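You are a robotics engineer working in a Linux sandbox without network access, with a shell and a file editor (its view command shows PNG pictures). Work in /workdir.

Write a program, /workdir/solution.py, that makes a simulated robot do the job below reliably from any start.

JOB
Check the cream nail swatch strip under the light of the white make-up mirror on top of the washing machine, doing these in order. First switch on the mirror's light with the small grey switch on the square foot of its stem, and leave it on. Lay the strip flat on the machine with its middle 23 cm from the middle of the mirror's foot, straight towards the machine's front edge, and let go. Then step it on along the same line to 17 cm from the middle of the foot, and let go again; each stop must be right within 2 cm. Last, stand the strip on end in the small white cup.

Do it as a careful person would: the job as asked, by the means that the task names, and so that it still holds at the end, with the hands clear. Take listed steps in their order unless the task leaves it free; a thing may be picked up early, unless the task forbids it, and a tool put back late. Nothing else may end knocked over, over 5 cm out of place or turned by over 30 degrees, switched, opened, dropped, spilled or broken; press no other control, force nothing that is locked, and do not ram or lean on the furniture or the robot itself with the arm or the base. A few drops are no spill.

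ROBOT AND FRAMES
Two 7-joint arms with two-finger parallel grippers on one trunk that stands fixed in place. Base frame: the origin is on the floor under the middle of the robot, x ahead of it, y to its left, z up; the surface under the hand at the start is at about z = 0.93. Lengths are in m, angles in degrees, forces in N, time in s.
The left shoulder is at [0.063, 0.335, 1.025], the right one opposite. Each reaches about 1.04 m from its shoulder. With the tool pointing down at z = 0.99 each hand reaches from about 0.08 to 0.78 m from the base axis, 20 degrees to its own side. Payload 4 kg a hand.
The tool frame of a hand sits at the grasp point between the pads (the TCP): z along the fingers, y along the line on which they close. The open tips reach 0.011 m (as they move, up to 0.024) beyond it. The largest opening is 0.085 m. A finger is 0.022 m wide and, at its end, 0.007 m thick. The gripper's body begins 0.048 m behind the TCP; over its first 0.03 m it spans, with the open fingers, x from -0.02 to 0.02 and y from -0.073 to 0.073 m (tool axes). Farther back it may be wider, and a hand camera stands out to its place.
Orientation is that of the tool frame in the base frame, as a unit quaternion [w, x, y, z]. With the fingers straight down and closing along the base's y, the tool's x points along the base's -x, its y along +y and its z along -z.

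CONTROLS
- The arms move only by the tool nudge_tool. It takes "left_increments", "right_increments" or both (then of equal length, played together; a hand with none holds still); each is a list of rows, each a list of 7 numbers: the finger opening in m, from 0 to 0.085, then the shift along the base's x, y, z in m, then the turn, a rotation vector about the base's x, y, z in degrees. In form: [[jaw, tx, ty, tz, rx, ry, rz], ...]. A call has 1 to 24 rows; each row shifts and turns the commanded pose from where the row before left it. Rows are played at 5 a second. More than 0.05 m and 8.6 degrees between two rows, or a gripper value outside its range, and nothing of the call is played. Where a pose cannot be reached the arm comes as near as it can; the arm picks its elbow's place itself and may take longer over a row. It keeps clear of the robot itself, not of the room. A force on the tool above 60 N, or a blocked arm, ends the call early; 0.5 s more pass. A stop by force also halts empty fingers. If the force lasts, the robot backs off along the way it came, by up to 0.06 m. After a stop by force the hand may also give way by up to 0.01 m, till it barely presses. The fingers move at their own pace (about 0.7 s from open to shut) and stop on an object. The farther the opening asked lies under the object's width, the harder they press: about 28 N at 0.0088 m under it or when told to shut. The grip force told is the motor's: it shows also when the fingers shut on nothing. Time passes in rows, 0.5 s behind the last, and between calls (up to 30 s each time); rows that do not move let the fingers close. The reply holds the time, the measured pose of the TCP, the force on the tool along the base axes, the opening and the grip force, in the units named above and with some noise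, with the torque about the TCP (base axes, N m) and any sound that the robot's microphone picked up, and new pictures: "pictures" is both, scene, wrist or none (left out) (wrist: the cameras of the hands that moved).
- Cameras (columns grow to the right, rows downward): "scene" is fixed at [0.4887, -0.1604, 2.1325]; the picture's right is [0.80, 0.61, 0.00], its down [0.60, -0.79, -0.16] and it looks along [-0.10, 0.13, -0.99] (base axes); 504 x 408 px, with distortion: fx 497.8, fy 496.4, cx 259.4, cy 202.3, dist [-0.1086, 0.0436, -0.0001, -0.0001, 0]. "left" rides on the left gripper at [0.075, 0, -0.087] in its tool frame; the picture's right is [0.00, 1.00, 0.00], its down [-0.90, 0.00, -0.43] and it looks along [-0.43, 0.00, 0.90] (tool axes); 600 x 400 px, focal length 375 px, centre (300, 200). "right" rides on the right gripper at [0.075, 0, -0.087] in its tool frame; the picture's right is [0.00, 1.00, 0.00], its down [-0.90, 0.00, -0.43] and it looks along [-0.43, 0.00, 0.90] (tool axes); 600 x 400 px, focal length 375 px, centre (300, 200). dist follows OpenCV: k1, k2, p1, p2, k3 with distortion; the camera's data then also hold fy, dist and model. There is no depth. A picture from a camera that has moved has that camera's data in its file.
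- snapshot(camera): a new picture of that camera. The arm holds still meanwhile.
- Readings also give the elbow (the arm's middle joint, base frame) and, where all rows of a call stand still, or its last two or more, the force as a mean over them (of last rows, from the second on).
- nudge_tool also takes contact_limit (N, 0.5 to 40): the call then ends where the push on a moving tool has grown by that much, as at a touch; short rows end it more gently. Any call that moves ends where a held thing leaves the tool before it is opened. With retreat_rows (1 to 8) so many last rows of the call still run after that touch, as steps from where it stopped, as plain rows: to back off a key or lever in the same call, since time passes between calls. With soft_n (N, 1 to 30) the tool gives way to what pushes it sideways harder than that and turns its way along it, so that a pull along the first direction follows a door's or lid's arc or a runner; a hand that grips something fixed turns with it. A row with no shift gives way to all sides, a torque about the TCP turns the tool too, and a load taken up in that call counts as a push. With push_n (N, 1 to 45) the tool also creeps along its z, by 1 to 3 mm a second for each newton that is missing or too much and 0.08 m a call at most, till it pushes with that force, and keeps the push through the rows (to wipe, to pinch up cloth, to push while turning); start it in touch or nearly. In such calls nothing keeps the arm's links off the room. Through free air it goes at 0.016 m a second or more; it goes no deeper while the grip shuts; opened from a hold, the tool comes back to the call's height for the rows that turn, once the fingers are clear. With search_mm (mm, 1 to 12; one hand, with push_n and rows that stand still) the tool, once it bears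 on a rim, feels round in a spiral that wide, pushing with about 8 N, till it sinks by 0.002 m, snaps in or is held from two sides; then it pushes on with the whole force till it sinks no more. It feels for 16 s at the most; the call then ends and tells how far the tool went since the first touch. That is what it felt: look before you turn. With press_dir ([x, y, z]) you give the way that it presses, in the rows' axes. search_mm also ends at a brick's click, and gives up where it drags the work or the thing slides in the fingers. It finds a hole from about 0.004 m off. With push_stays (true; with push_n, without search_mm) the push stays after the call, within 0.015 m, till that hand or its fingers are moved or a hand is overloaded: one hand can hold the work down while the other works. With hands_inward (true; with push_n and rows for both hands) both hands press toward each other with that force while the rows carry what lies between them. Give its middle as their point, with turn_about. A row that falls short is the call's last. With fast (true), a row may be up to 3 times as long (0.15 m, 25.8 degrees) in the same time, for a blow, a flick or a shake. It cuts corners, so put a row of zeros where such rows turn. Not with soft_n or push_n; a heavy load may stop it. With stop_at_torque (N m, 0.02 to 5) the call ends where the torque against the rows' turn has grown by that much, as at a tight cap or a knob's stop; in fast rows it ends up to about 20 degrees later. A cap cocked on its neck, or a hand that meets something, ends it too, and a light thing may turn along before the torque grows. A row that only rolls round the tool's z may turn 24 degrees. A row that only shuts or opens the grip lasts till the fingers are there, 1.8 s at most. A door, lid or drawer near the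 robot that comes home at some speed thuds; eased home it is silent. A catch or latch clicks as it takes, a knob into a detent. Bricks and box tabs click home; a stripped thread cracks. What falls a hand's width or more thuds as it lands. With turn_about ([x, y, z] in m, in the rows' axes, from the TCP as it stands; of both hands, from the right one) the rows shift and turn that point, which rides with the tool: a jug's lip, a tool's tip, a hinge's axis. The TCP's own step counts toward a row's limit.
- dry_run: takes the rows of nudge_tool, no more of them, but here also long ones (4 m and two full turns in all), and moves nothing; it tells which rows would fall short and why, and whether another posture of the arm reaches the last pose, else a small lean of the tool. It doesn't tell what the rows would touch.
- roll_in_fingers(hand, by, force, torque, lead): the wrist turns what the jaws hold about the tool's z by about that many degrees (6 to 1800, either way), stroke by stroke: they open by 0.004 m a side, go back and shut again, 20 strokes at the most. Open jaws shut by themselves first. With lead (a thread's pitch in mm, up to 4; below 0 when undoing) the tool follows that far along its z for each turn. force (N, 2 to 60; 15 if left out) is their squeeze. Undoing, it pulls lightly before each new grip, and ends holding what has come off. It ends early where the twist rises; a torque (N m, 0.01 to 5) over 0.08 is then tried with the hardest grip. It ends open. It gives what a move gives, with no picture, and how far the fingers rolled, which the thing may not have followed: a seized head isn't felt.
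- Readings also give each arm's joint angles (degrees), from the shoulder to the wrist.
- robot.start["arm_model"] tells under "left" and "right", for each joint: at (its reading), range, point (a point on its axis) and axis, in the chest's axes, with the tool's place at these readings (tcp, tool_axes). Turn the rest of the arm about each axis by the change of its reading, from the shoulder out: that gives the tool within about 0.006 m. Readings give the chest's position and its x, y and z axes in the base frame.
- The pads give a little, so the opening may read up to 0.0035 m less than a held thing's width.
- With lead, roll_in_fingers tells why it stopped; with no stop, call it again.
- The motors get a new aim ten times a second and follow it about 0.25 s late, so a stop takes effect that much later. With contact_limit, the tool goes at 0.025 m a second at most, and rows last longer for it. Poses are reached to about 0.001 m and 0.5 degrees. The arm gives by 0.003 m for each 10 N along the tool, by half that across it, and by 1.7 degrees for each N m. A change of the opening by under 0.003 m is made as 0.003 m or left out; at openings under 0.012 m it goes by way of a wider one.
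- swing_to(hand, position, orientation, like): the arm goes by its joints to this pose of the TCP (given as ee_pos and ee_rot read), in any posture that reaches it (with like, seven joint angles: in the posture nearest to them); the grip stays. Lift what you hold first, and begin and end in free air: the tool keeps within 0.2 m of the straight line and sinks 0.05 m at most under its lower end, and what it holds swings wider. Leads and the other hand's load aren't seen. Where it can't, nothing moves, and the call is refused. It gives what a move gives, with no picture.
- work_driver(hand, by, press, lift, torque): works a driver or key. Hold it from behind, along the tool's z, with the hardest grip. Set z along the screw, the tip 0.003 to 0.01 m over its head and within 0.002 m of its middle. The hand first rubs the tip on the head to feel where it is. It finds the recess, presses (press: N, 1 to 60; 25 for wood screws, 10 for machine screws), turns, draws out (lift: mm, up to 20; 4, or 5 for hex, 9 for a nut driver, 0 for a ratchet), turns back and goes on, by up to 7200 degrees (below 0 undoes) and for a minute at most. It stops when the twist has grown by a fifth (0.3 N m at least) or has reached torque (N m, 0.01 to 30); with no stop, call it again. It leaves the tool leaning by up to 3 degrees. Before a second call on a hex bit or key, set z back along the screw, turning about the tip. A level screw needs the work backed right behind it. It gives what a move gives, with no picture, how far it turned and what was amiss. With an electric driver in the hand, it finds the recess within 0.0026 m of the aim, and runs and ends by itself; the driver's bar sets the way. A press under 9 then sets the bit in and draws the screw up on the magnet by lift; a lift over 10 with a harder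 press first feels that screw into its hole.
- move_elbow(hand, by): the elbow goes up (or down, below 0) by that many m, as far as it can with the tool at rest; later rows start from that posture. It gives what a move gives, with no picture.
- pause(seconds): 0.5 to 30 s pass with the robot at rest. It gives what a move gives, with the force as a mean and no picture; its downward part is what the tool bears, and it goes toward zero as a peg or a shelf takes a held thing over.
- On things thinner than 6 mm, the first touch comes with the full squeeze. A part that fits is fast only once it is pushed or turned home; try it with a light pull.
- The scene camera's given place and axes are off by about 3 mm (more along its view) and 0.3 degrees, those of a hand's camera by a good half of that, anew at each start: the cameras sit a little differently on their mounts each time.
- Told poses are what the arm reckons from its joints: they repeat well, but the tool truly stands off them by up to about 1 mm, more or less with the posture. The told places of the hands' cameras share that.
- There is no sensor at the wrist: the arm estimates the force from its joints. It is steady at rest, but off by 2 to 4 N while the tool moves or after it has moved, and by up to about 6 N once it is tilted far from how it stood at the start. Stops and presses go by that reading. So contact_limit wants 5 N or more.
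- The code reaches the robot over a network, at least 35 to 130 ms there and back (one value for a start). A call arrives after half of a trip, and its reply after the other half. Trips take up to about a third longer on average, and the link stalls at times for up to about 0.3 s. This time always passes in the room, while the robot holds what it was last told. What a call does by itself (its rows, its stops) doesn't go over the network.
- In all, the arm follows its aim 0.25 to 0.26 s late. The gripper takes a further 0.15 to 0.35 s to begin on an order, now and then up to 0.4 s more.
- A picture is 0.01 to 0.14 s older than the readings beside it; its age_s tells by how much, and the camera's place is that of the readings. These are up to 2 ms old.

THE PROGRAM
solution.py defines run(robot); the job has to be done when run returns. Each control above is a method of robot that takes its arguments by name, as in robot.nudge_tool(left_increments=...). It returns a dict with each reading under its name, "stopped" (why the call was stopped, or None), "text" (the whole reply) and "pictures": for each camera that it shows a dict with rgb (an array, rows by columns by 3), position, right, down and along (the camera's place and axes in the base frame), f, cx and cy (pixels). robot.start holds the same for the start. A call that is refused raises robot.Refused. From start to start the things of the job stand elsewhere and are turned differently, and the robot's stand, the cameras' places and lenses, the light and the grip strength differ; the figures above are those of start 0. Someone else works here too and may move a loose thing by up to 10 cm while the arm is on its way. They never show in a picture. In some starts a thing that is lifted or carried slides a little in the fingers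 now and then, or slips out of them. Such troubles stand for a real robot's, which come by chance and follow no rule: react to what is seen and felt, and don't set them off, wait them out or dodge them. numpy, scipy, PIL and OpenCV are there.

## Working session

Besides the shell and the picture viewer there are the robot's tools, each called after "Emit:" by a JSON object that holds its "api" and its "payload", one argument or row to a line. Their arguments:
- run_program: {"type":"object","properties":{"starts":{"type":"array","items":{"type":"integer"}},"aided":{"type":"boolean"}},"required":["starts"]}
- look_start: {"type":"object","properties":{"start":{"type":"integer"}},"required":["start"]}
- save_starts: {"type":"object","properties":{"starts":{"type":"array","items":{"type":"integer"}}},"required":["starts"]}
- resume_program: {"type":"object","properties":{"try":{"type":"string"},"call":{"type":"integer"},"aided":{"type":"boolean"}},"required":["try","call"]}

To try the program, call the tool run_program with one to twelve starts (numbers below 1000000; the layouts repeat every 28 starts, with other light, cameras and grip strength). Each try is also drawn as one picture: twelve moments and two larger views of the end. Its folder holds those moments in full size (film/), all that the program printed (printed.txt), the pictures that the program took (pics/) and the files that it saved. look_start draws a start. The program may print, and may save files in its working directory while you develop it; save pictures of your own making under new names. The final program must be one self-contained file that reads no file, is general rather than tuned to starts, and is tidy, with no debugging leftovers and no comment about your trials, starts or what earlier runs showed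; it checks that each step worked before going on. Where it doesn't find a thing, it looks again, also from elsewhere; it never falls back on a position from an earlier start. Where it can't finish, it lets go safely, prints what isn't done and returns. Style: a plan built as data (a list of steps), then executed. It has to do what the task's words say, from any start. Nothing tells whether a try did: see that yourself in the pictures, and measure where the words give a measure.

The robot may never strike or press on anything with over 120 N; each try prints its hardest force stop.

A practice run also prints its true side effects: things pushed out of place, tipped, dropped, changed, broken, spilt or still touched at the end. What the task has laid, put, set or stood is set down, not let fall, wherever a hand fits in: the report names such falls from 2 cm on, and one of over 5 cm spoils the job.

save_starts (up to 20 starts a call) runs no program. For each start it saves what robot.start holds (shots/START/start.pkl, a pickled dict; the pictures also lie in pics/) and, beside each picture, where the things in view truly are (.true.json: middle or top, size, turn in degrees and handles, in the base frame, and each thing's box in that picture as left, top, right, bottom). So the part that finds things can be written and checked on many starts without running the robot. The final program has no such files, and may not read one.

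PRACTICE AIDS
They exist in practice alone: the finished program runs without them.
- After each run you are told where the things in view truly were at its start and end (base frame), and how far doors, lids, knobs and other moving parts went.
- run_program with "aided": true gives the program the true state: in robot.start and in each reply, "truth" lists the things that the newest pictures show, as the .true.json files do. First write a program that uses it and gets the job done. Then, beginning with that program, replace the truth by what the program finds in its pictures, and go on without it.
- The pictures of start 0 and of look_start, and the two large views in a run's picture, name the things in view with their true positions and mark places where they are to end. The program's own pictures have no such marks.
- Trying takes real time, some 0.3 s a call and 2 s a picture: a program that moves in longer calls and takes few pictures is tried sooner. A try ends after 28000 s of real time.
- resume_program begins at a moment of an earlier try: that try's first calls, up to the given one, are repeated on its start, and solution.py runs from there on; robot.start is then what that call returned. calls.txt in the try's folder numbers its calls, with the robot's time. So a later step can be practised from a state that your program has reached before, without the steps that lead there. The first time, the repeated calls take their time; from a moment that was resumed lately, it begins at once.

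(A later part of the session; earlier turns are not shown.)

```bash
cd /workdir; cat src/1_base.py src/2_see.py
```

```text
"""Check a nail swatch strip under a make-up mirror's light, then stand it in a cup.

The job is the list of steps in PLAN. Things are found by fitting outlines of
their shapes to the pictures, and a move is first tried on a model of the arm
and of what stands around it. Lengths are in m and angles in radians.

A place is (x, y, yaw) on the machine's top. A stance is a tool pose given as
(x, y, z, azimuth, lean, roll): the fingers lean from straight down towards the
azimuth, and with no roll the hand's camera is on that side, too.
"""
import contextlib
import copy
import itertools
from collections import namedtuple

import cv2
import numpy as np
from scipy import fft, ndimage
from scipy.spatial.transform import Rotation

HANDS = ("left", "right")
UP = np.array([0.0, 0.0, 1.0])
TOP = 0.93                                  # height of the machine's top
STRIP = np.array([0.100, 0.030, 0.014])     # length, width, thickness
CUP_HEIGHT, CUP_RADIUS, CUP_FLOOR = 0.075, 0.030, 0.008
# In the mirror's frame: origin under the foot, y towards the stem.
FOOT_MIDDLE = np.array([0.0, -0.004, 0.0])
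ROCKER_ON_END = np.array([0.037, -0.023, 0.032])
HEAD_CENTRE = np.array([0.0, 0.025, 0.200])
WIDE, AROUND_STRIP, SHUT = 0.085, 0.046, 0.0    # finger openings
LIFT = 0.03                                 # how high the strip is carried
POSE_SCALE = np.array([1, 1, 1, 0.3, 0.3, 0.3])     # weighs shifts against turns


class Setback(Exception):
    """Something didn't go as planned; the step may be tried again."""


# ---------------------------------------------------------------- geometry

def frame(position=(0, 0, 0), axes=np.eye(3)):
    """Rigid transform(s) as 4 x 4 matrices."""
    position, axes = np.asarray(position, float), np.asarray(axes, float)
    shape = np.broadcast_shapes(position.shape[:-1], axes.shape[:-2])
    pose = np.zeros(shape + (4, 4))
    pose[..., :3, :3], pose[..., :3, 3], pose[..., 3, 3] = axes, position, 1
    return pose


def columns(*values):
    return np.stack(np.broadcast_arrays(*values), -1).astype(float)


def grid(*axes):
    return np.array(list(itertools.product(*axes)), float)


def turn(order, *angles):
    """Rotation matrices from intrinsic Euler angles."""
    angles = columns(*angles)
    matrices = Rotation.from_euler(order, angles.reshape(-1, len(order))).as_matrix()
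    return matrices.reshape(angles.shape[:-1] + (3, 3))


def standing(place):
    """The frame(s) of place(s) on the machine's top."""
    x, y, yaw = np.moveaxis(np.asarray(place, float), -1, 0)
    return frame(columns(x, y, TOP), turn("Z", yaw))


def tool_pose(stance):
    azimuth, lean, roll = np.moveaxis(stance[..., 3:], -1, 0)
    return frame(stance[..., :3], turn("ZYZ", azimuth, np.pi - lean, np.pi + roll))


def stance_near(pose, stance):
    """Of the stances that give a pose, the one nearest to a given stance."""
    fingers = pose[:3, 2]
    azimuth = stance[3] + wrapped(np.arctan2(fingers[1], fingers[0]) - stance[3], np.pi)
    lean = np.arctan2(fingers[:2] @ heading(azimuth), -fingers[2])
    rest = turn("ZY", azimuth, np.pi - lean).T @ pose[:3, :3]
    roll = stance[5] + wrapped(np.arctan2(-rest[1, 0], -rest[0, 0]) - stance[5])
    return np.r_[pose[:3, 3], azimuth, lean, roll]


def carried(pose, points):
    """Points (m, 3) given in a frame or in n frames, in the base frame."""
    return points @ np.swapaxes(pose[..., :3, :3], -1, -2) + pose[..., None, :3, 3]


def difference(start, goal):
    """Shifts and rotation vectors (n, 6) that lead from n poses to n others."""
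    spin = goal[:, :3, :3] @ np.swapaxes(start[:, :3, :3], 1, 2)
    return np.c_[goal[:, :3, 3] - start[:, :3, 3], Rotation.from_matrix(spin).as_rotvec()]


def distances(pose, poses):
    """How far a pose is off each of n others, turns included."""
    return np.linalg.norm(difference(pose[None], poses) * POSE_SCALE, axis=1)


def heading(yaw):
    return columns(np.cos(yaw), np.sin(yaw))


def wrapped(angle, period=2 * np.pi):
    return (angle + period / 2) % period - period / 2


def apart(a, b):
    return float(np.hypot(a[0] - b[0], a[1] - b[1]))


# -------------------------------------------------------------- perception

class View:
    """A picture as log brightness, yellowness and redness, with its camera."""

    def __init__(self, picture):
        self.camera = picture
        self.eye = np.asarray(picture["position"], float)
        self.axes = np.array([picture[k] for k in ("right", "down", "along")], float)
        rgb = cv2.GaussianBlur(np.asarray(picture["rgb"], np.float32), (0, 0), 0.7)
        red, green, blue = np.moveaxis(np.log(rgb + 6), -1, 0)
        self.light = (red + green + blue) / 3
        self.yellow = (red + green) / 2 - blue
        self.red = red - green
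        self.coloured = np.clip((254 - rgb.max(-1)) / 8, 0, 1)      # 0 where glare washes it out
        self.clear = np.ones(self.light.shape, np.float32)

    def project(self, points):
        camera = self.camera
        x, y, depth = np.moveaxis((points - self.eye) @ self.axes.T, -1, 0)
        ahead = np.maximum(depth, 1e-3)
        x, y = x / ahead, y / ahead
        if "dist" in camera:
            k1, k2, p1, p2, k3 = camera["dist"]
            r = np.minimum(x * x + y * y, 1.0)
            gain = 1 + r * (k1 + r * (k2 + r * k3))
            x, y = (x * gain + 2 * p1 * x * y + p2 * (r + 2 * x * x),
                    y * gain + 2 * p2 * x * y + p1 * (r + 2 * y * y))
        return (camera["cx"] + camera["f"] * x - 0.5,
                camera["cy"] + camera.get("fy", camera["f"]) * y - 0.5, depth)

    def sample(self, points, *layers):
        """The layers' values at the points, then whether the points can be seen."""
        u, v = (np.float32(np.clip(a, -9, 9999)).reshape(-1, a.shape[-1])
                for a in self.project(points)[:2])
        values = [cv2.remap(layer, u, v, cv2.INTER_LINEAR, borderMode=cv2.BORDER_REPLICATE)
                  for layer in layers]
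        values.append(cv2.remap(self.clear, u, v, cv2.INTER_LINEAR) > 0.99)
        return [a.reshape(points.shape[:-1]) for a in values]

    def colour(self, pose, points):
        """Median light, yellowness and redness at a frame's points in sight, or NaN."""
        *layers, seen = self.sample(carried(pose, points), self.light, self.yellow, self.red)
        if seen.sum() < 5:
            return np.full(3, np.nan)
        return np.array([np.median(layer[seen]) for layer in layers])

    def hide_spheres(self, centres, radii):
        for u, v, depth, radius in zip(*self.project(centres), radii):
            if depth > radius + 0.01 and abs(u) + abs(v) < 3000:
                size = self.camera["f"] * radius / depth
                cv2.circle(self.clear, (round(u), round(v)), int(size + 1), 0, -1)

    def hide_hull(self, points):
        u, v, depth = self.project(points)
        corners = np.clip(np.c_[u, v][depth > 0.01], -5000, 5000)
        if len(corners) > 2:
            cv2.fillConvexPoly(self.clear, cv2.convexHull(np.int32(corners)), 0)

    def without(self, points):
        """A copy in which the hull of these points is hidden."""
        view = copy.copy(self)
        view.clear = self.clear.copy()
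        view.hide_hull(points)
        return view


# When an edge shows: always, to a camera on its darker side, or to one that looks past it.
ALWAYS, NEAR_SIDE, GRAZED = range(3)


def outline(corners, height, weight=1.0, tint=0.0, closed=True, shows=ALWAYS, spacing=0.004):
    """Points along a level path that has its lighter side on the left.

    A row holds a point, the way to the lighter side, a weight, when the point
    shows, and how much yellow counts as light.
    """
    corners = np.array(corners, float)
    rows = []
    for a, b in zip(corners, np.roll(corners, -1, 0) if closed else corners[1:]):
        length = np.linalg.norm(b - a)
        count = max(1, round(length / spacing))
        along = (b - a) / length
        rows += [[*(a + (b - a) * (k + 0.5) / count), height, -along[1], along[0], 0,
                  weight * length / count, shows, tint] for k in range(count)]
    return np.array(rows)


def uprights(half_x, half_y, height, weight, tint, count=20):
    """Outline rows along the upright edges of a block."""
    x, y, z = grid((-1, 1), (-1, 1), height * (np.arange(count) + 0.5) / count).T
    return columns(x * half_x, y * half_y, z, -0.7 * x, -0.71 * y, 0,
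                   weight * height / count, GRAZED, tint)


def rectangle(x0, x1, y0, y1):
    return [(x0, y0), (x1, y0), (x1, y1), (x0, y1)]


def square(place, reach):
    """The bounds (x0, x1, y0, y1) round a place."""
    return np.repeat(place[:2], 2) + reach * np.array([-1, 1, -1, 1])


def narrowed(bounds, place, reach):
    return np.clip(square(place, reach), bounds[[0, 0, 2, 2]], bounds[[1, 1, 3, 3]])


def circle(radius, count=32):
    return radius * heading(np.arange(count) * 2 * np.pi / count)


def ring(radius, height):
    return columns(*circle(radius).T, height)


def patch(x0, x1, y0, y1, height):
    return grid(np.linspace(x0, x1, 7), np.linspace(y0, y1, 5), [height])


def head_rim(radius, y):
    """A circle round the mirror head's middle, in the mirror's frame."""
    x, z = circle(radius, 48).T
    return HEAD_CENTRE + columns(x, y, z)


HEAD = np.vstack([head_rim(0.097, -0.012), head_rim(0.097, 0.012)])
LID = patch(-0.05, -0.01, -0.05, -0.025, 0.027)     # of the battery box in the mirror's foot


def looks_cream(view, pose):
    """The strip's face is yellower than its label, or a little yellower than the top."""
    face = view.colour(pose, patch(-0.005, 0.042, -0.008, 0.008, STRIP[2]))
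    label = view.colour(pose, patch(-0.04, -0.02, -0.008, 0.008, STRIP[2]))
    beside = grid(np.linspace(-0.005, 0.042, 7), (-0.038, -0.03, 0.03, 0.038), [0])
    light, yellow, _ = face - view.colour(pose, beside)
    return 0.06 < face[1] - label[1] < 0.25 or (0.025 < yellow < 0.09 and abs(light) < 0.25)


def looks_cream_on_side(view, pose):
    """The strip's upturned side is a little yellower than the top."""
    side = view.colour(pose, patch(-0.04, 0.04, -0.002, 0.002, STRIP[1]))
    beside = view.colour(pose, grid(np.linspace(-0.04, 0.04, 7), (-0.045, -0.038, 0.038, 0.045), [0]))
    return 0.005 < side[1] - beside[1] < 0.12


def looks_cream_on_end(view, pose):
    """What shows of a standing strip is neither much darker than the top nor much unlike in colour."""
    around = view.colour(pose, ring(0.03, 0))
    end = view.colour(pose, patch(-0.003, 0.003, -0.01, 0.01, STRIP[0])) - around
    stem = view.colour(pose, columns(0, 0, np.linspace(0.005, 0.055, 11))) - around
    return -0.05 < stem[1] < 0.14 and (np.isnan(end[0]) or (end[0] > -0.23 and -0.05 < end[1] < 0.12))


def looks_like_mirror(view, pose):
    """The rocker is a grey spot on the white foot."""
    rocker = view.colour(pose, ring(0.004, 0.029) + (0.037, -0.034, 0))
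    around = view.colour(pose, ring(0.021, 0.022) + (0.037, -0.034, 0))
    lid = view.colour(pose, LID)
    return 0.15 < around[0] - rocker[0] and 0.22 < lid[0] - rocker[0] < 1.3 and lid[1] < 0.35


def looks_like_cup(view, pose):
    """A grey inside within a light rim."""
    inside, rim = (view.colour(pose, ring(radius, CUP_HEIGHT)) for radius in (0.016, 0.029))
    return 0.08 < rim[0] - inside[0] < 1.6 and rim[0] > 4.3 and inside[2] < 0.15


def looks_red(view, pose):
    return view.colour(pose, ring(0.008, 0.018))[2] > 0.4


def looks_white(view, pose):
    return view.colour(pose, patch(0.03, 0.3, -0.28, 0.28, 0))[1] < 0.35


# edges: outline rows; yaws: the turns to try; cell: how finely to search; least: the
# lowest fits believed, of the whole outline and of its weakest side; test: a colour
# check, which isn't needed where the weakest side fits better than sure; screen: corners
# of a part of the thing that may hide its outline; wary: how much better the outline has
# to fit for the share of it that is hidden.
Shape = namedtuple("Shape", "edges yaws cell least test sure screen wary", defaults=(1.0, None, 0.0))

STRIP_EDGES = np.vstack([
    outline(rectangle(-0.049, 0.049, -0.015, 0.015), 0.012, tint=3),
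    outline(rectangle(-0.049, 0.049, -0.015, 0.015), 0.0, 0.5, tint=3, shows=NEAR_SIDE)])
LABEL_EDGES = outline(rectangle(-0.0445, -0.0145, -0.012, 0.012), 0.015, 0.8, tint=-3)

SHAPES = {
    "machine": Shape(outline([(0.4, 0.325), (0, 0.325), (0, -0.325), (0.4, -0.325)], 0.0,
                             closed=False, spacing=0.01),
                     np.radians(np.arange(-30, 31, 1.5)), 0.005, (0.4, 0.1), looks_white),
    "mirror": Shape(np.vstack([
        outline(rectangle(0.030, 0.046, -0.048, -0.020)[::-1], 0.029, 2.5),
        outline([(-0.062, -0.057), (-0.040, -0.057), (-0.040, -0.065), (-0.020, -0.065),
                 (-0.020, -0.057), (0.001, -0.057), (0.001, -0.013), (-0.062, -0.013)], 0.027),
        outline([(0.005, -0.057), (0.069, -0.057), (0.069, -0.011), (0.005, -0.011)], 0.019, 0.6,
                closed=False),
        outline(rectangle(-0.070, 0.069, -0.007, 0.056), 0.019, 0.6),
    ]), np.radians(np.arange(-180, 180, 5)), 0.002, (0.44, 0.0), looks_like_mirror, 0.58, HEAD, 0.33),
    "pot": Shape(outline(circle(0.022)[::-1], 0.018), np.zeros(1), 0.002, (0.4, 0.0), looks_red),
    "cup": Shape(outline(circle(0.0266)[::-1], CUP_HEIGHT), np.zeros(1), 0.002,
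                 (0.67, 0.35), looks_like_cup),
    "strip": Shape(np.vstack([STRIP_EDGES, LABEL_EDGES]), np.radians(np.arange(-180, 180, 5)), 0.002,
                   (0.46, -0.15), looks_cream, 0.45, wary=0.2),
}
# How a strip that has fallen may come to rest.
STRIP_FACE_DOWN = Shape(STRIP_EDGES, np.radians(np.arange(-90, 90, 5)), 0.002,
                        (0.64, 0.2), test=None, sure=0.2, wary=0.4)
STRIP_ON_SIDE = Shape(outline(rectangle(-0.0485, 0.0485, -0.006, 0.006), 0.0295, tint=3),
                      np.radians(np.arange(-90, 90, 5)), 0.002,
                      (0.56, 0.38), looks_cream_on_side, wary=0.4)
STRIP_ON_END = Shape(np.vstack([
    outline(rectangle(-0.0055, 0.0055, -0.014, 0.014), 0.098, tint=6),
    outline(rectangle(-0.0055, 0.0055, -0.014, 0.014), 0.0015, tint=15, shows=NEAR_SIDE),
    uprights(0.0045, 0.014, STRIP[0], 0.35, tint=15),
]), np.radians(np.arange(-90, 90, 15)), 0.002, (0.5, 0.1), looks_cream_on_end, wary=0.3)

Sighting = namedtuple("Sighting", "shape place fit weakest seen")


def edge_scores(view, edges, poses, reach):
    """For each pose and outline point: how well it lies on an edge (to 1), its weight,
    and whether it is in sight."""
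    points = carried(poses, edges[:, :3])
    across = edges[:, 3:6] @ np.swapaxes(poses[:, :3, :3], 1, 2)
    both_sides = np.array([points + reach * across, points - reach * across])
    light, yellow, coloured, seen = view.sample(both_sides, view.light, view.yellow, view.coloured)
    sight = points - view.eye
    facing = (sight * across).sum(-1)
    near_side = facing > 0.1 * np.linalg.norm(sight, axis=-1)
    grazed = np.abs(facing) < 0.7 * np.linalg.norm(sight[..., :2], axis=-1)
    weight = edges[:, 6] * np.choose(edges[:, 7].astype(int), (True, near_side, grazed))
    tint = edges[:, 8] * np.subtract(*yellow)
    # A washed-out colour may speak for an edge, but not against it.
    step = np.subtract(*light) + np.maximum(tint, tint * coloured.min(0))
    return step / (0.06 + np.abs(step)), weight / weight.sum(1, keepdims=True), seen.all(0)


def settle(view, shape, guess):
    """Climb from a guessed place to the one where the outline fits best."""
    guess = np.array(guess, float)
    if shape.screen is not None:
        view = view.without(carried(standing(guess), shape.screen))
    pixel = np.linalg.norm(standing(guess)[:3, 3] - view.eye) / view.camera["f"]
    spin = shape.cell / np.abs(shape.edges[:, :2]).max() if len(shape.yaws) > 1 else 0
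    moves = grid(*[(0, -s, s) if s else (0,) for s in (shape.cell, shape.cell, spin)])
    for scale in (1.0, 0.5, 0.25, 0.1):
        reach = max(1.3 * pixel, shape.cell * scale, 0.001)
        for _ in range(8):
            nearby = guess + scale * moves
            score, weight, seen = edge_scores(view, shape.edges, standing(nearby), reach)
            fit = (score * weight * seen).sum(1) / np.maximum((weight * seen).sum(1), 0.6)
            best = np.argmax(fit)
            guess = nearby[best]
            if best == 0:
                break
    score, weight, seen = score[best], weight[best], seen[best]
    side = np.rint(np.arctan2(shape.edges[:, 4], shape.edges[:, 3]) * 2 / np.pi) % 4
    sides = [np.average(score[seen], weights=(weight * (side == k))[seen]) for k in range(4)
             if weight[seen & (side == k)].sum() > 0.4 * weight[side == k].sum()]
    return Sighting(shape, guess, fit[best], min(sides, default=0.0), weight[seen].sum())


def gradient(layer):
    """A layer's slopes along its two axes, as complex numbers."""
    return ndimage.gaussian_filter(layer, 1.1, (1, 0)) + 1j * ndimage.gaussian_filter(layer, 1.1, (0, 1))


def likely_places(view, shape, bounds, count=10):
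    """Places within (x0, x1, y0, y1) where the outline correlates best with the picture."""
    edges = shape.edges[shape.edges[:, 7] == ALWAYS]
    border = np.hypot(edges[:, 0], edges[:, 1]).max() + 0.01
    xs, ys = (np.arange(low - border, high + border, shape.cell) for low, high in bounds.reshape(2, 2))
    level = columns(xs[:, None], ys, TOP + np.median(edges[:, 2]))
    light, yellow, coloured, seen = view.sample(level, view.light, view.yellow, view.coloured)
    light, yellow = gradient(light), gradient(yellow) * ndimage.minimum_filter(coloured, 3)
    size = [fft.next_fast_len(n) for n in light.shape]
    fits = np.zeros((len(shape.yaws),) + light.shape, np.float32)
    for tint in np.unique(edges[:, 8]):
        slope = light + tint * yellow
        slope *= ndimage.binary_erosion(seen, iterations=2) / (0.015 + np.abs(slope))
        spectrum = fft.fft2(slope.astype(np.complex64), size)
        x, y, _, across_x, across_y, _, weight = edges[edges[:, 8] == tint, :7].T
        for fit, spin in zip(fits, np.exp(1j * shape.yaws)):
            spots = np.round((x + 1j * y) * spin / shape.cell)
            kernel = np.zeros(size, np.complex64)
            np.add.at(kernel, (spots.real.astype(int), spots.imag.astype(int)),
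                      (across_x + 1j * across_y) * spin * weight)
            fit += fft.ifft2(spectrum * fft.fft2(kernel).conj()).real[:len(xs), :len(ys)]
    fits *= ((xs >= bounds[0]) & (xs <= bounds[1]))[:, None] & (ys >= bounds[2]) & (ys <= bounds[3])
    peaks = np.argwhere((fits == ndimage.maximum_filter(fits, 9, mode="wrap")) & (fits > 0))
    peaks = peaks[np.argsort(-fits[tuple(peaks.T)])[:count]]
    return [(xs[i], ys[j], shape.yaws[k]) for k, i, j in peaks]


def believable(view, sighting):
    shape, place, fit, weakest, seen = sighting
    return (seen > 0.5 and fit > shape.least[0] + shape.wary * (1 - seen) and weakest > shape.least[1]
            and (weakest > shape.sure or shape.test(view, standing(place))))


def sightings(view, shape, bounds, guesses=()):
    """The believable sightings of a shape within bounds, guessed places being tried as well."""
    found = [settle(view, shape, place) for place in [*likely_places(view, shape, bounds), *guesses]]
    inside = [s for s in found if ((bounds[::2] < s.place[:2]) & (s.place[:2] < bounds[1::2])).all()]
    return [s for s in inside if believable(view, s)]


def merit(sighting):
    """Ranks sightings. Part of a lying strip can pass for one on end, which has to fit far better."""
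    return 2 * sighting.fit + sighting.weakest + sighting.seen - 0.7 * (sighting.shape is STRIP_ON_END)


def ring_glow(view, mirror):
    """How much lighter than the foot the ring on the head's face is; NaN if it isn't in sight."""
    pose = standing(mirror)
    lights = [view.colour(pose, head_rim(radius, -0.008))[0] for radius in (0.075, 0.079, 0.083)]
    return np.max(lights) - view.colour(pose, LID)[0]


def hangs_true(view, tool, held):
    """Whether the held strip's lower end shows where it should against the cup's inside."""
    poses = tool @ frame(axes=turn("Y", np.radians(np.arange(-5, 6)))) @ held
    ends = [outline([(0.049, -0.012), (0.049, 0.012)], 0.0125, tint=tint, closed=False) for tint in (0, 6)]
    return max(np.abs(edge_scores(view, end, poses, 0.0015)[0].mean(1)).max() for end in ends) > 0.45


def stands_in_cup(view, cup):
    """Whether the strip's end shows over the cup's opening, as light as the rim."""
    height = CUP_FLOOR + STRIP[0]
    cup = settle(view, SHAPES["cup"], cup)
    rim = view.colour(standing(cup.place), ring(0.029, CUP_HEIGHT))

    def is_cream(view, pose):
        light, yellow, _ = view.colour(pose, patch(-0.01, 0.01, -0.003, 0.003, height)) - rim
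        return light > -0.15 and -0.07 < yellow < 0.2

    end = Shape(outline(rectangle(-0.015, 0.015, -0.007, 0.007), height, tint=3),
                np.radians(np.arange(-90, 90, 15)), 0.002, (0.66, 0.45), is_cream, wary=0.5)
    return cup.fit > 0.4 and bool(sightings(view, end, square(cup.place, 0.026)))


# Corners of what hides other things from a camera. By the machine that is the wall
# cabinet and its pair of knobs.
HULLS = {"machine": [grid((0.39, 0.7), np.linspace(-1, 1, 21), (0.52, 0.67)),
                     grid((0.34, 0.39), (0.075, 0.175), (0.59, 0.61))],
         "strip": [grid((-0.053, 0.053), (-0.017, 0.017), (-0.003, 0.017))],
         "mirror": [HEAD, grid((-0.066, 0.066), (-0.055, 0.053), (0.0, 0.026))]}
```

```bash
cd /workdir; cat src/3_arm.py src/4_plan.py
```

```text
# ---------------------------------------------------------- the arm's model

def tip_reach(opening):
    """How far the finger tips stand beyond the TCP; they swing on links."""
    return np.sqrt(0.0571 ** 2 - (opening / 2 - 0.005) ** 2) - 0.032


def hand_spheres(opening):
    """Spheres (x, y, z, radius) in the tool frame that cover fingers, hand and wrist."""
    tip, half = tip_reach(opening), opening / 2
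    knuckle = np.array([0, 0.056 + 0.14 * half, -0.06 - 0.55 * half, 0.013])
    side = [(x, half + 0.0035, tip - back, 0.004)
            for x in (-0.0075, 0, 0.0075) for back in np.linspace(0.0035, 0.035, 5)]
    side += [(x, half + 0.007, tip - back, 0.007)
             for x in (-0.004, 0.004) for back in (0.014, 0.024, 0.034)]
    side += [(x, half + 0.011, tip - 0.046, 0.011) for x in (-0.008, 0.008)]
    side += list(np.linspace((0, half + 0.024, tip - 0.048, 0.013), knuckle, 4))
    side += [(0, half + 0.006, tip - 0.06, 0.02), (0, 0.014, -0.072, 0.024)]
    side += [(-0.047, 0.01, z, 0.017) for z in (-0.084, -0.108)] + [(0.055, 0.03, -0.158, 0.024)]
    middle = [(0, 0, z, 0.042) for z in np.arange(-0.11, -0.3, -0.03)]
    middle += [(0.08, 0, -0.097, 0.022), (0.056, 0, -0.115, 0.014), (0.06, 0, -0.158, 0.024)]
    return np.vstack([side, np.multiply(side, (1, -1, 1, 1)), middle])


STRIP_SPHERES = grid(np.linspace(-0.045, 0.045, 7), (-0.01, 0.01), [0.006], [0.006])
# The frame of a strip that lies on its side, in that of its place.
ON_SIDE = frame((0, STRIP[2] / 2, STRIP[1] / 2), turn("X", np.pi / 2))


class Arm:
    """One arm's kinematics. Its methods take n postures (n, 7) at once."""

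    def __init__(self, start, hand):
        model = start["arm_model"][hand]
        chest = frame(start["chest position"], np.transpose(start["chest axes"]))
        self.rest = np.radians(model["at"])
        self.limits = np.radians(model["range"])
        self.points = carried(chest, np.array(model["point"]))
        self.axes = np.array(model["axis"]) @ chest[:3, :3].T
        self.axes /= np.linalg.norm(self.axes, axis=1, keepdims=True)
        tool_axes = Rotation.from_matrix(np.transpose(model["tool_axes"])).as_matrix()
        self.tool = chest @ frame(model["tcp"], tool_axes)

    def forward(self, postures):
        """The tool's poses, then a point on and the direction of each joint's axis."""
        axes, origin, points, directions = np.eye(3), np.zeros((len(postures), 3)), [], []
        for point, axis, angle in zip(self.points, self.axes, (postures - self.rest).T):
            cross, angle = np.cross(np.eye(3), axis), angle[:, None, None]
            points.append(axes @ point + origin)
            axes = axes @ (np.eye(3) + np.sin(angle) * cross + (1 - np.cos(angle)) * (cross @ cross))
            directions.append(axes @ axis)
            origin = points[-1] - axes @ point
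        return frame(origin, axes) @ self.tool, np.stack(points, 1), np.stack(directions, 1)

    def follow(self, postures, goals):
        """The postures that reach nearby poses with the least motion, and what they miss by."""
        for _ in range(3):
            tools, points, axes = self.forward(postures)
            miss = POSE_SCALE * difference(tools, goals)
            effect = POSE_SCALE * np.dstack([np.cross(axes, tools[:, None, :3, 3] - points), axes])
            damped = np.swapaxes(effect, 1, 2) @ effect + 1e-4 * np.eye(6)
            postures = postures + (effect @ np.linalg.solve(damped, miss[..., None]))[..., 0]
        return postures, np.linalg.norm(miss, axis=1)

    def spheres(self, postures, opening, held=None):
        """Centres (n, m, 3) and radii (m) of spheres on the arm and on a strip held so."""
        tools, points, _ = self.forward(postures)
        hand = hand_spheres(opening)
        centres = [carried(tools, hand[:, :3])]
        centres += [np.linspace(points[:, a], points[:, a + 2], 7, axis=1)[:, 1:] for a in (1, 3)]
        radii = [hand[:, 3], np.full(12, 0.06)]
        if held is not None:
            centres.append(carried(tools @ held, STRIP_SPHERES[:, :3]))
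            radii.append(STRIP_SPHERES[:, 3])
        return np.concatenate(centres, 1), np.concatenate(radii)


# ---------------------------------------------------------------- planning

# A box in a thing's frame whose upright edges may be rounded, and the gaps to it
# that a move needs and that it would like.
Solid = namedtuple("Solid", "pose half rounding need wish")


def block(x0, x1, y0, y1, z0, z1, need, wish):
    low, high = np.array([x0, y0, z0]), np.array([x1, y1, z1])
    return Solid(frame((low + high) / 2), (high - low) / 2, 0.0, need, wish)


def drum(pose, radius, half_height, need, wish):
    return Solid(pose, np.array([radius, radius, half_height]), radius, need, wish)


# The machine's frame has its origin at the middle of the top's front edge, x to the back.
SOLIDS = {
    "machine": [block(-0.04, 0.7, -1.0, 0.33, -1.0, -0.002, 0.0, 0.001),
                block(0.33, 0.7, -1.0, 1.0, 0.52, 1.2, 0.015, 0.05),      # wall cabinet
                block(0.64, 0.8, -1.0, 1.0, 0.0, 0.6, 0.0, 0.03),         # wall
                block(-1.0, 0.7, 0.68, 1.0, -1.0, 1.2, 0.01, 0.06)],      # heater and side wall
    "mirror": [block(-0.069, 0.069, -0.058, 0.056, 0.0, 0.027, 0.001, 0.006),
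               block(-0.040, -0.020, -0.066, -0.05, 0.0, 0.027, 0.001, 0.006),
               drum(frame((0, 0.025, 0.07)), 0.008, 0.05, 0.005, 0.02),
               drum(frame(HEAD_CENTRE, turn("X", np.pi / 2)), 0.107, 0.012, 0.008, 0.04)],
    "cup": [drum(frame(UP * CUP_HEIGHT / 2), CUP_RADIUS, CUP_HEIGHT / 2, 0.005, 0.03)],
    "pot": [drum(frame(UP * 0.009), 0.022, 0.009, 0.002, 0.015)],
}
POLE = drum(frame((-0.03, 0, 1.3)), 0.05, 0.5, 0.03, 0.08)

# A stretch of a route: where it ends, the fingers' opening, the frame of a held strip
# in the tool's, whether it may bend, and the thing that it is meant to enter.
Leg = namedtuple("Leg", "goal opening held bends enters", defaults=(None, False, None))
BENDS = np.array([(0, 0, 0), (-0.05, 0, 0), (0, 0.05, 0), (0, -0.05, 0), (0, 0, 0.06), (0, 0, 0.12),
                  (-0.1, 0, 0.05), (-0.2, 0, 0.05), (0, 0.12, 0.03), (0, -0.12, 0.03)])


def solids_at(places):
    """The (name, solid) pairs of the things whose places are known, in the base frame."""
    return [(name, solid._replace(pose=standing(places[name]) @ solid.pose))
            for name in SOLIDS if name in places for solid in SOLIDS[name]]


def gaps(solid, centres, radii):
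    """The gap between a solid and the nearest of each row of spheres."""
    local = (centres - np.float32(solid.pose[:3, 3])) @ np.float32(solid.pose[:3, :3])
    beyond = np.abs(local) - np.float32(solid.half - [solid.rounding, solid.rounding, 0])
    x, y, z = np.moveaxis(np.maximum(beyond, 0), -1, 0)
    side = np.maximum(np.sqrt(x * x + y * y) - np.float32(solid.rounding), 0)
    return (np.sqrt(side * side + z * z) - np.float32(radii)).min(-1)


def crowding(gap, need, wish):
    """A cost that is 0 from the gap wished for on, and endless under the one needed."""
    return np.where(gap < need, np.inf, np.maximum((wish - gap) / (wish - need), 0) ** 2)


def path(start, goal, bend, shift, spin):
    """Stances from start to goal in steps of that size at most, bulging by bend."""
    change = np.abs(goal - start)
    count = max(np.max(np.linalg.norm(change[..., :3], axis=-1)
                       + 4 * np.linalg.norm(bend, axis=-1)) / shift,
                np.max(np.hypot(change[..., 3] + change[..., 5], change[..., 4])) / spin)
    share = np.linspace(0, 1, int(count) + 2).reshape((-1,) + (1,) * np.ndim(goal))
    stances = start + share * (goal - start)
    stances[..., :3] += 4 * share * (1 - share) * bend
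    return stances


def try_leg(arm, solids, postures, starts, leg):
    """For n ways to go a leg: the costs, the postures at the end and the best bends."""
    bends = BENDS if leg.bends else BENDS[:1]
    ways = np.repeat(np.arange(len(postures)), len(bends))
    bends = np.tile(bends, (len(postures), 1))
    held = None if leg.held is None else leg.held[ways]
    solids = [solid for name, solid in solids if name != leg.enters]
    posture, cost = postures[ways], 2 * np.linalg.norm(bends, axis=1)
    spaces, slacks = [], []
    for pose in tool_pose(path(starts[ways], leg.goal[ways], bends, 0.05, 0.2)):
        previous, (posture, miss) = posture, arm.follow(posture, pose)
        stride = np.abs(posture - previous).max(1)
        cost += np.where(miss < 0.003, 0.1 * stride + 5 * np.maximum(stride - 0.25, 0), np.inf)
        centres, radii = arm.spheres(posture, leg.opening, held)
        centres = np.float32(centres)
        spaces.append([gaps(solid, centres, radii) for solid in solids])
        slacks.append(np.minimum(posture - arm.limits[:, 0], arm.limits[:, 1] - posture).min(1))
    # A leg that begins in a tight spot may leave it.
    for solid, gap in zip(solids, np.moveaxis(spaces, 1, 0)):
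        cost += crowding(gap[1:].min(0), np.minimum(solid.need, gap[0] - 0.001), solid.wish)
    cost += crowding(np.min(slacks[1:], 0), np.minimum(0.06, slacks[0] - 0.01), 0.4)
    best = np.arange(0, len(ways), len(ways) // len(postures))
    best = best + cost.reshape(len(postures), -1).argmin(1)
    return cost[best], posture[best], bends[best]


def try_route(arm, solids, posture, stance, legs, costs):
    """Add to the costs of n options what their legs cost from this posture and stance."""
    costs = costs.copy()
    postures, stances = np.tile(posture, (len(costs), 1)), np.tile(stance, (len(costs), 1))
    for leg in legs:
        live = np.flatnonzero(np.isfinite(costs))
        if not len(live):
            break
        # Options that have been alike so far are tried once.
        _, unlike, copies = np.unique(np.c_[postures, leg.goal][live].round(5), axis=0,
                                      return_index=True, return_inverse=True)
        tried = live[unlike]
        part = leg._replace(goal=leg.goal[tried], held=None if leg.held is None else leg.held[tried])
        cost, ends, _ = try_leg(arm, solids, postures[tried], stances[tried], part)
        costs[live] += cost[copies.ravel()]
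        postures[live], stances = ends[copies.ravel()], leg.goal
    return costs


def tips_at(point, azimuth, lean, opening):
    """The stance(s) with the lowest edge of the finger tips at a point."""
    stance = columns(*np.moveaxis(point, -1, 0), azimuth, lean, 0)
    edge = columns(-0.011 * np.sign(lean), 0, tip_reach(opening))
    stance[..., :3] -= (tool_pose(stance)[..., :3, :3] @ edge[..., None])[..., 0]
    return stance


def moved(stance, up=0.0, back=0.0, aside=0.0):
    """The stance(s) raised, drawn back along the fingers and shifted along their closing line."""
    axes = tool_pose(stance)[..., :3, :3]
    stance = stance.copy()
    stance[..., :3] += up * UP + (axes @ columns(0, aside, -back)[..., None])[..., 0]
    return stance


def hover(stance):
    """From where the hand's camera sees the place of a stance well."""
    return moved(stance, up=0.04, back=0.075)


def pinch(place, azimuth, lean, along, aside):
    """The stances that pinch a strip lying at a place, that far off its middle,
    and the pinched strip's frame in the tool's."""
    azimuth = azimuth + wrapped(place[2], np.pi)
    spot = place[:2] + along[:, None] * heading(azimuth)
    stance = tips_at(columns(*spot.T, TOP + 0.0015), azimuth, lean, STRIP[1])
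    held = np.linalg.inv(tool_pose(stance)) @ standing(columns(*place[:2], azimuth))
    return moved(stance, aside=aside), held


def roomy_places(places, count=5):
    """Places for the strip that lie clear of the other things and not far off, the best first."""
    others = [places[name] for name in ("mirror", "cup", "pot") if name in places]

    def room(spot):
        return min(0.18, *(apart(spot, other) for other in others)) - 0.1 * apart(spot, places["strip"])

    spots = grid((0.12, 0.19, 0.26), np.linspace(-0.2, 0.2, 5), [0])
    spots = sorted(carried(standing(places["machine"]), spots), key=room, reverse=True)
    return [np.r_[spot[:2], places["machine"][2]] for spot in spots[:count]]


def way_out(places):
    """The short shift that takes the strip best clear of other things and of the top's edges."""
    shifts = ring(0.04, 0)
    ends = standing(places["strip"] + shifts)
    centres, radii = carried(ends, STRIP_SPHERES[:, :3]), STRIP_SPHERES[:, 3]
    x, y = (np.linalg.inv(standing(places["machine"])) @ ends)[:, :2, 3].T
    room = [gaps(solid, centres, radii) for name, solid in solids_at(places) if name != "machine"]
    room = np.min([*room, x - 0.02, 0.3 - np.abs(y)], 0)
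    remote = np.linalg.norm(ends[:, :2, 3] - roomy_places(places)[0][:2], axis=1)
    return shifts[np.argmax(np.minimum(room, 0.08) - 0.3 * remote)]


def upright_in(cup, held, azimuth, roll):
    """The stances at which a held strip stands on the cup's floor."""
    lean = np.pi / 2 - np.arctan2(held[..., 2, 0], held[..., 0, 0])
    stance = columns(cup[0], cup[1], TOP + CUP_FLOOR, azimuth, lean, roll)
    lower_end = carried(tool_pose(stance) @ held, STRIP[None] * [0.5, 0, 0.5])[:, 0]
    stance[:, :3] += stance[:, :3] - lower_end
    return stance


# A route turns the known places and n options into legs. Its first leg ends where
# the hand's camera sees the thing to be worked on.

def press_route(places, options):
    azimuth, lean = options.T
    spot = carried(standing(places["mirror"]), ROCKER_ON_END[None])[0]
    touch = tips_at(spot, azimuth, lean, SHUT)
    return [Leg(hover(touch), WIDE, bends=True), Leg(moved(touch, 0.008), SHUT), Leg(touch, SHUT)]


def drag_route(places, options):
    azimuth, lean, along = options.T
    spots = carried(standing(places["strip"]), columns(along, 0, STRIP[2]))
    touch = tips_at(spots, azimuth, lean, SHUT)
    end = touch + np.r_[way_out(places), 0, 0, 0]
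    return [Leg(hover(touch), WIDE, bends=True), Leg(moved(touch, LIFT), SHUT), Leg(touch, SHUT),
            Leg(end, SHUT), Leg(moved(end, LIFT), SHUT), Leg(hover(end), WIDE)]


def taking(take, held, opening):
    """The legs that take the strip at a stance and lift it."""
    return [Leg(hover(take), WIDE, bends=True), Leg(moved(take, LIFT), opening),
            Leg(take, opening), Leg(moved(take, LIFT), STRIP[1], held)]


def pick_route(places, options):
    return taking(*pinch(places["strip"], *options.T[:4]), AROUND_STRIP)


def roomy_pick_route(places, options):
    return taking(*pinch(places["strip"], *options.T[:4]), AROUND_STRIP + 0.008)


def lay_route(places, options):
    _, lean, along, _, azimuth = options.T
    put, held = pinch(places["stop"], azimuth, lean, along, 0.0)
    return pick_route(places, options) + [
        Leg(moved(put, LIFT), STRIP[1], held, bends=True), Leg(put, AROUND_STRIP),
        Leg(moved(put, LIFT), AROUND_STRIP), Leg(hover(put), WIDE)]


def insert_route(places, options, held):
    azimuth, roll, aside = options.T[-3:]
    held = np.broadcast_to(held, (len(options), 4, 4))
    behind = places["cup"][:2] - 0.06 * heading(azimuth)
    watch = columns(*behind.T, TOP + CUP_HEIGHT + 0.115, azimuth, np.radians(42), roll)
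    put = upright_in(places["cup"], held, azimuth, roll)
    over = moved(put, CUP_HEIGHT + 0.008)
    # From just short of the cup the camera sees the strip's lower end against the cup's inside.
    short = over - columns(*(0.026 * heading(azimuth)).T, 0, 0, 0, 0)
    return [Leg(moved(watch, aside=aside), STRIP[1], held, bends=True),
            Leg(short, STRIP[1], held), Leg(over, STRIP[1], held),
            Leg(put, AROUND_STRIP, enters="cup"), Leg(hover(put), WIDE, enters="cup")]


def cup_route(places, options):
    pick = pick_route(places, options)
    return pick + insert_route(places, options, pick[-1].held)


def on_end_route(places, options):
    """The cup route for a strip that stands on end; that is looked at more from above."""
    lying, held = pinch(places["strip"], *options.T[:4])
    take = moved(upright_in(places["strip"], held, lying[:, 3], options[:, -2]), -CUP_FLOOR)
    watch, *pick = taking(take, held, AROUND_STRIP)
    steeper = take - np.radians([0, 0, 0, 0, 25, 0])
    return [watch._replace(goal=hover(steeper)), *pick, *insert_route(places, options, held)]


def options_of(*choices):
    """All combinations of (value, cost) choices, as rows of values and their summed costs."""
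    values = grid(*[[value for value, _ in choice] for choice in choices])
    return values, grid(*[[cost for _, cost in choice] for choice in choices]).sum(1)


def angles(degrees, best=0.0, cost=0.0):
    """Choices of an angle that cost so much for each degree off the best one."""
    return [(np.radians(value), cost * abs(value - best)) for value in degrees]


HALF_TURNS = angles((0, -180, 180), 0, 0.001)
OFF_CENTRE = [(0, 0), (-0.004, 0.6), (0.004, 0.6)]      # makes room for one of the fingers
PICK_CHOICES = (HALF_TURNS, angles((-15, 0, 15, 30, 45), 22, 0.003),
                [(0, 0), (-0.02, 0.2), (0.02, 0.2), (-0.035, 0.8), (0.035, 0.8)])
INSERT_CHOICES = (angles(range(-120, 121, 20)), angles((-180, 180)), [(-0.06, 0), (0.06, 0)])
PRESS_OPTIONS = options_of(angles(range(-150, 151, 15), 45, 0.002),
                           angles((20, 30, 40, 50, 60), 35, 0.005))
DRAG_OPTIONS = options_of(angles(range(-150, 151, 30), 0, 0.002), angles((15, 30, 45, 60), 15, 0.01),
                          [(0, 0), (-0.033, 0.5), (0.033, 0.5)])
PICK_OPTIONS = options_of(*PICK_CHOICES, [(0, 0)])
LAY_OPTIONS = options_of(*PICK_CHOICES, OFF_CENTRE, HALF_TURNS + angles((-90, -45, 45, 90), 0, 0.04))
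CUP_OPTIONS = options_of(HALF_TURNS, angles((30, 40, 48), 48, 0.04), [(-0.039, 0)], [(0, 0)],
                         *INSERT_CHOICES)
INSERT_OPTIONS = options_of(*INSERT_CHOICES)
```

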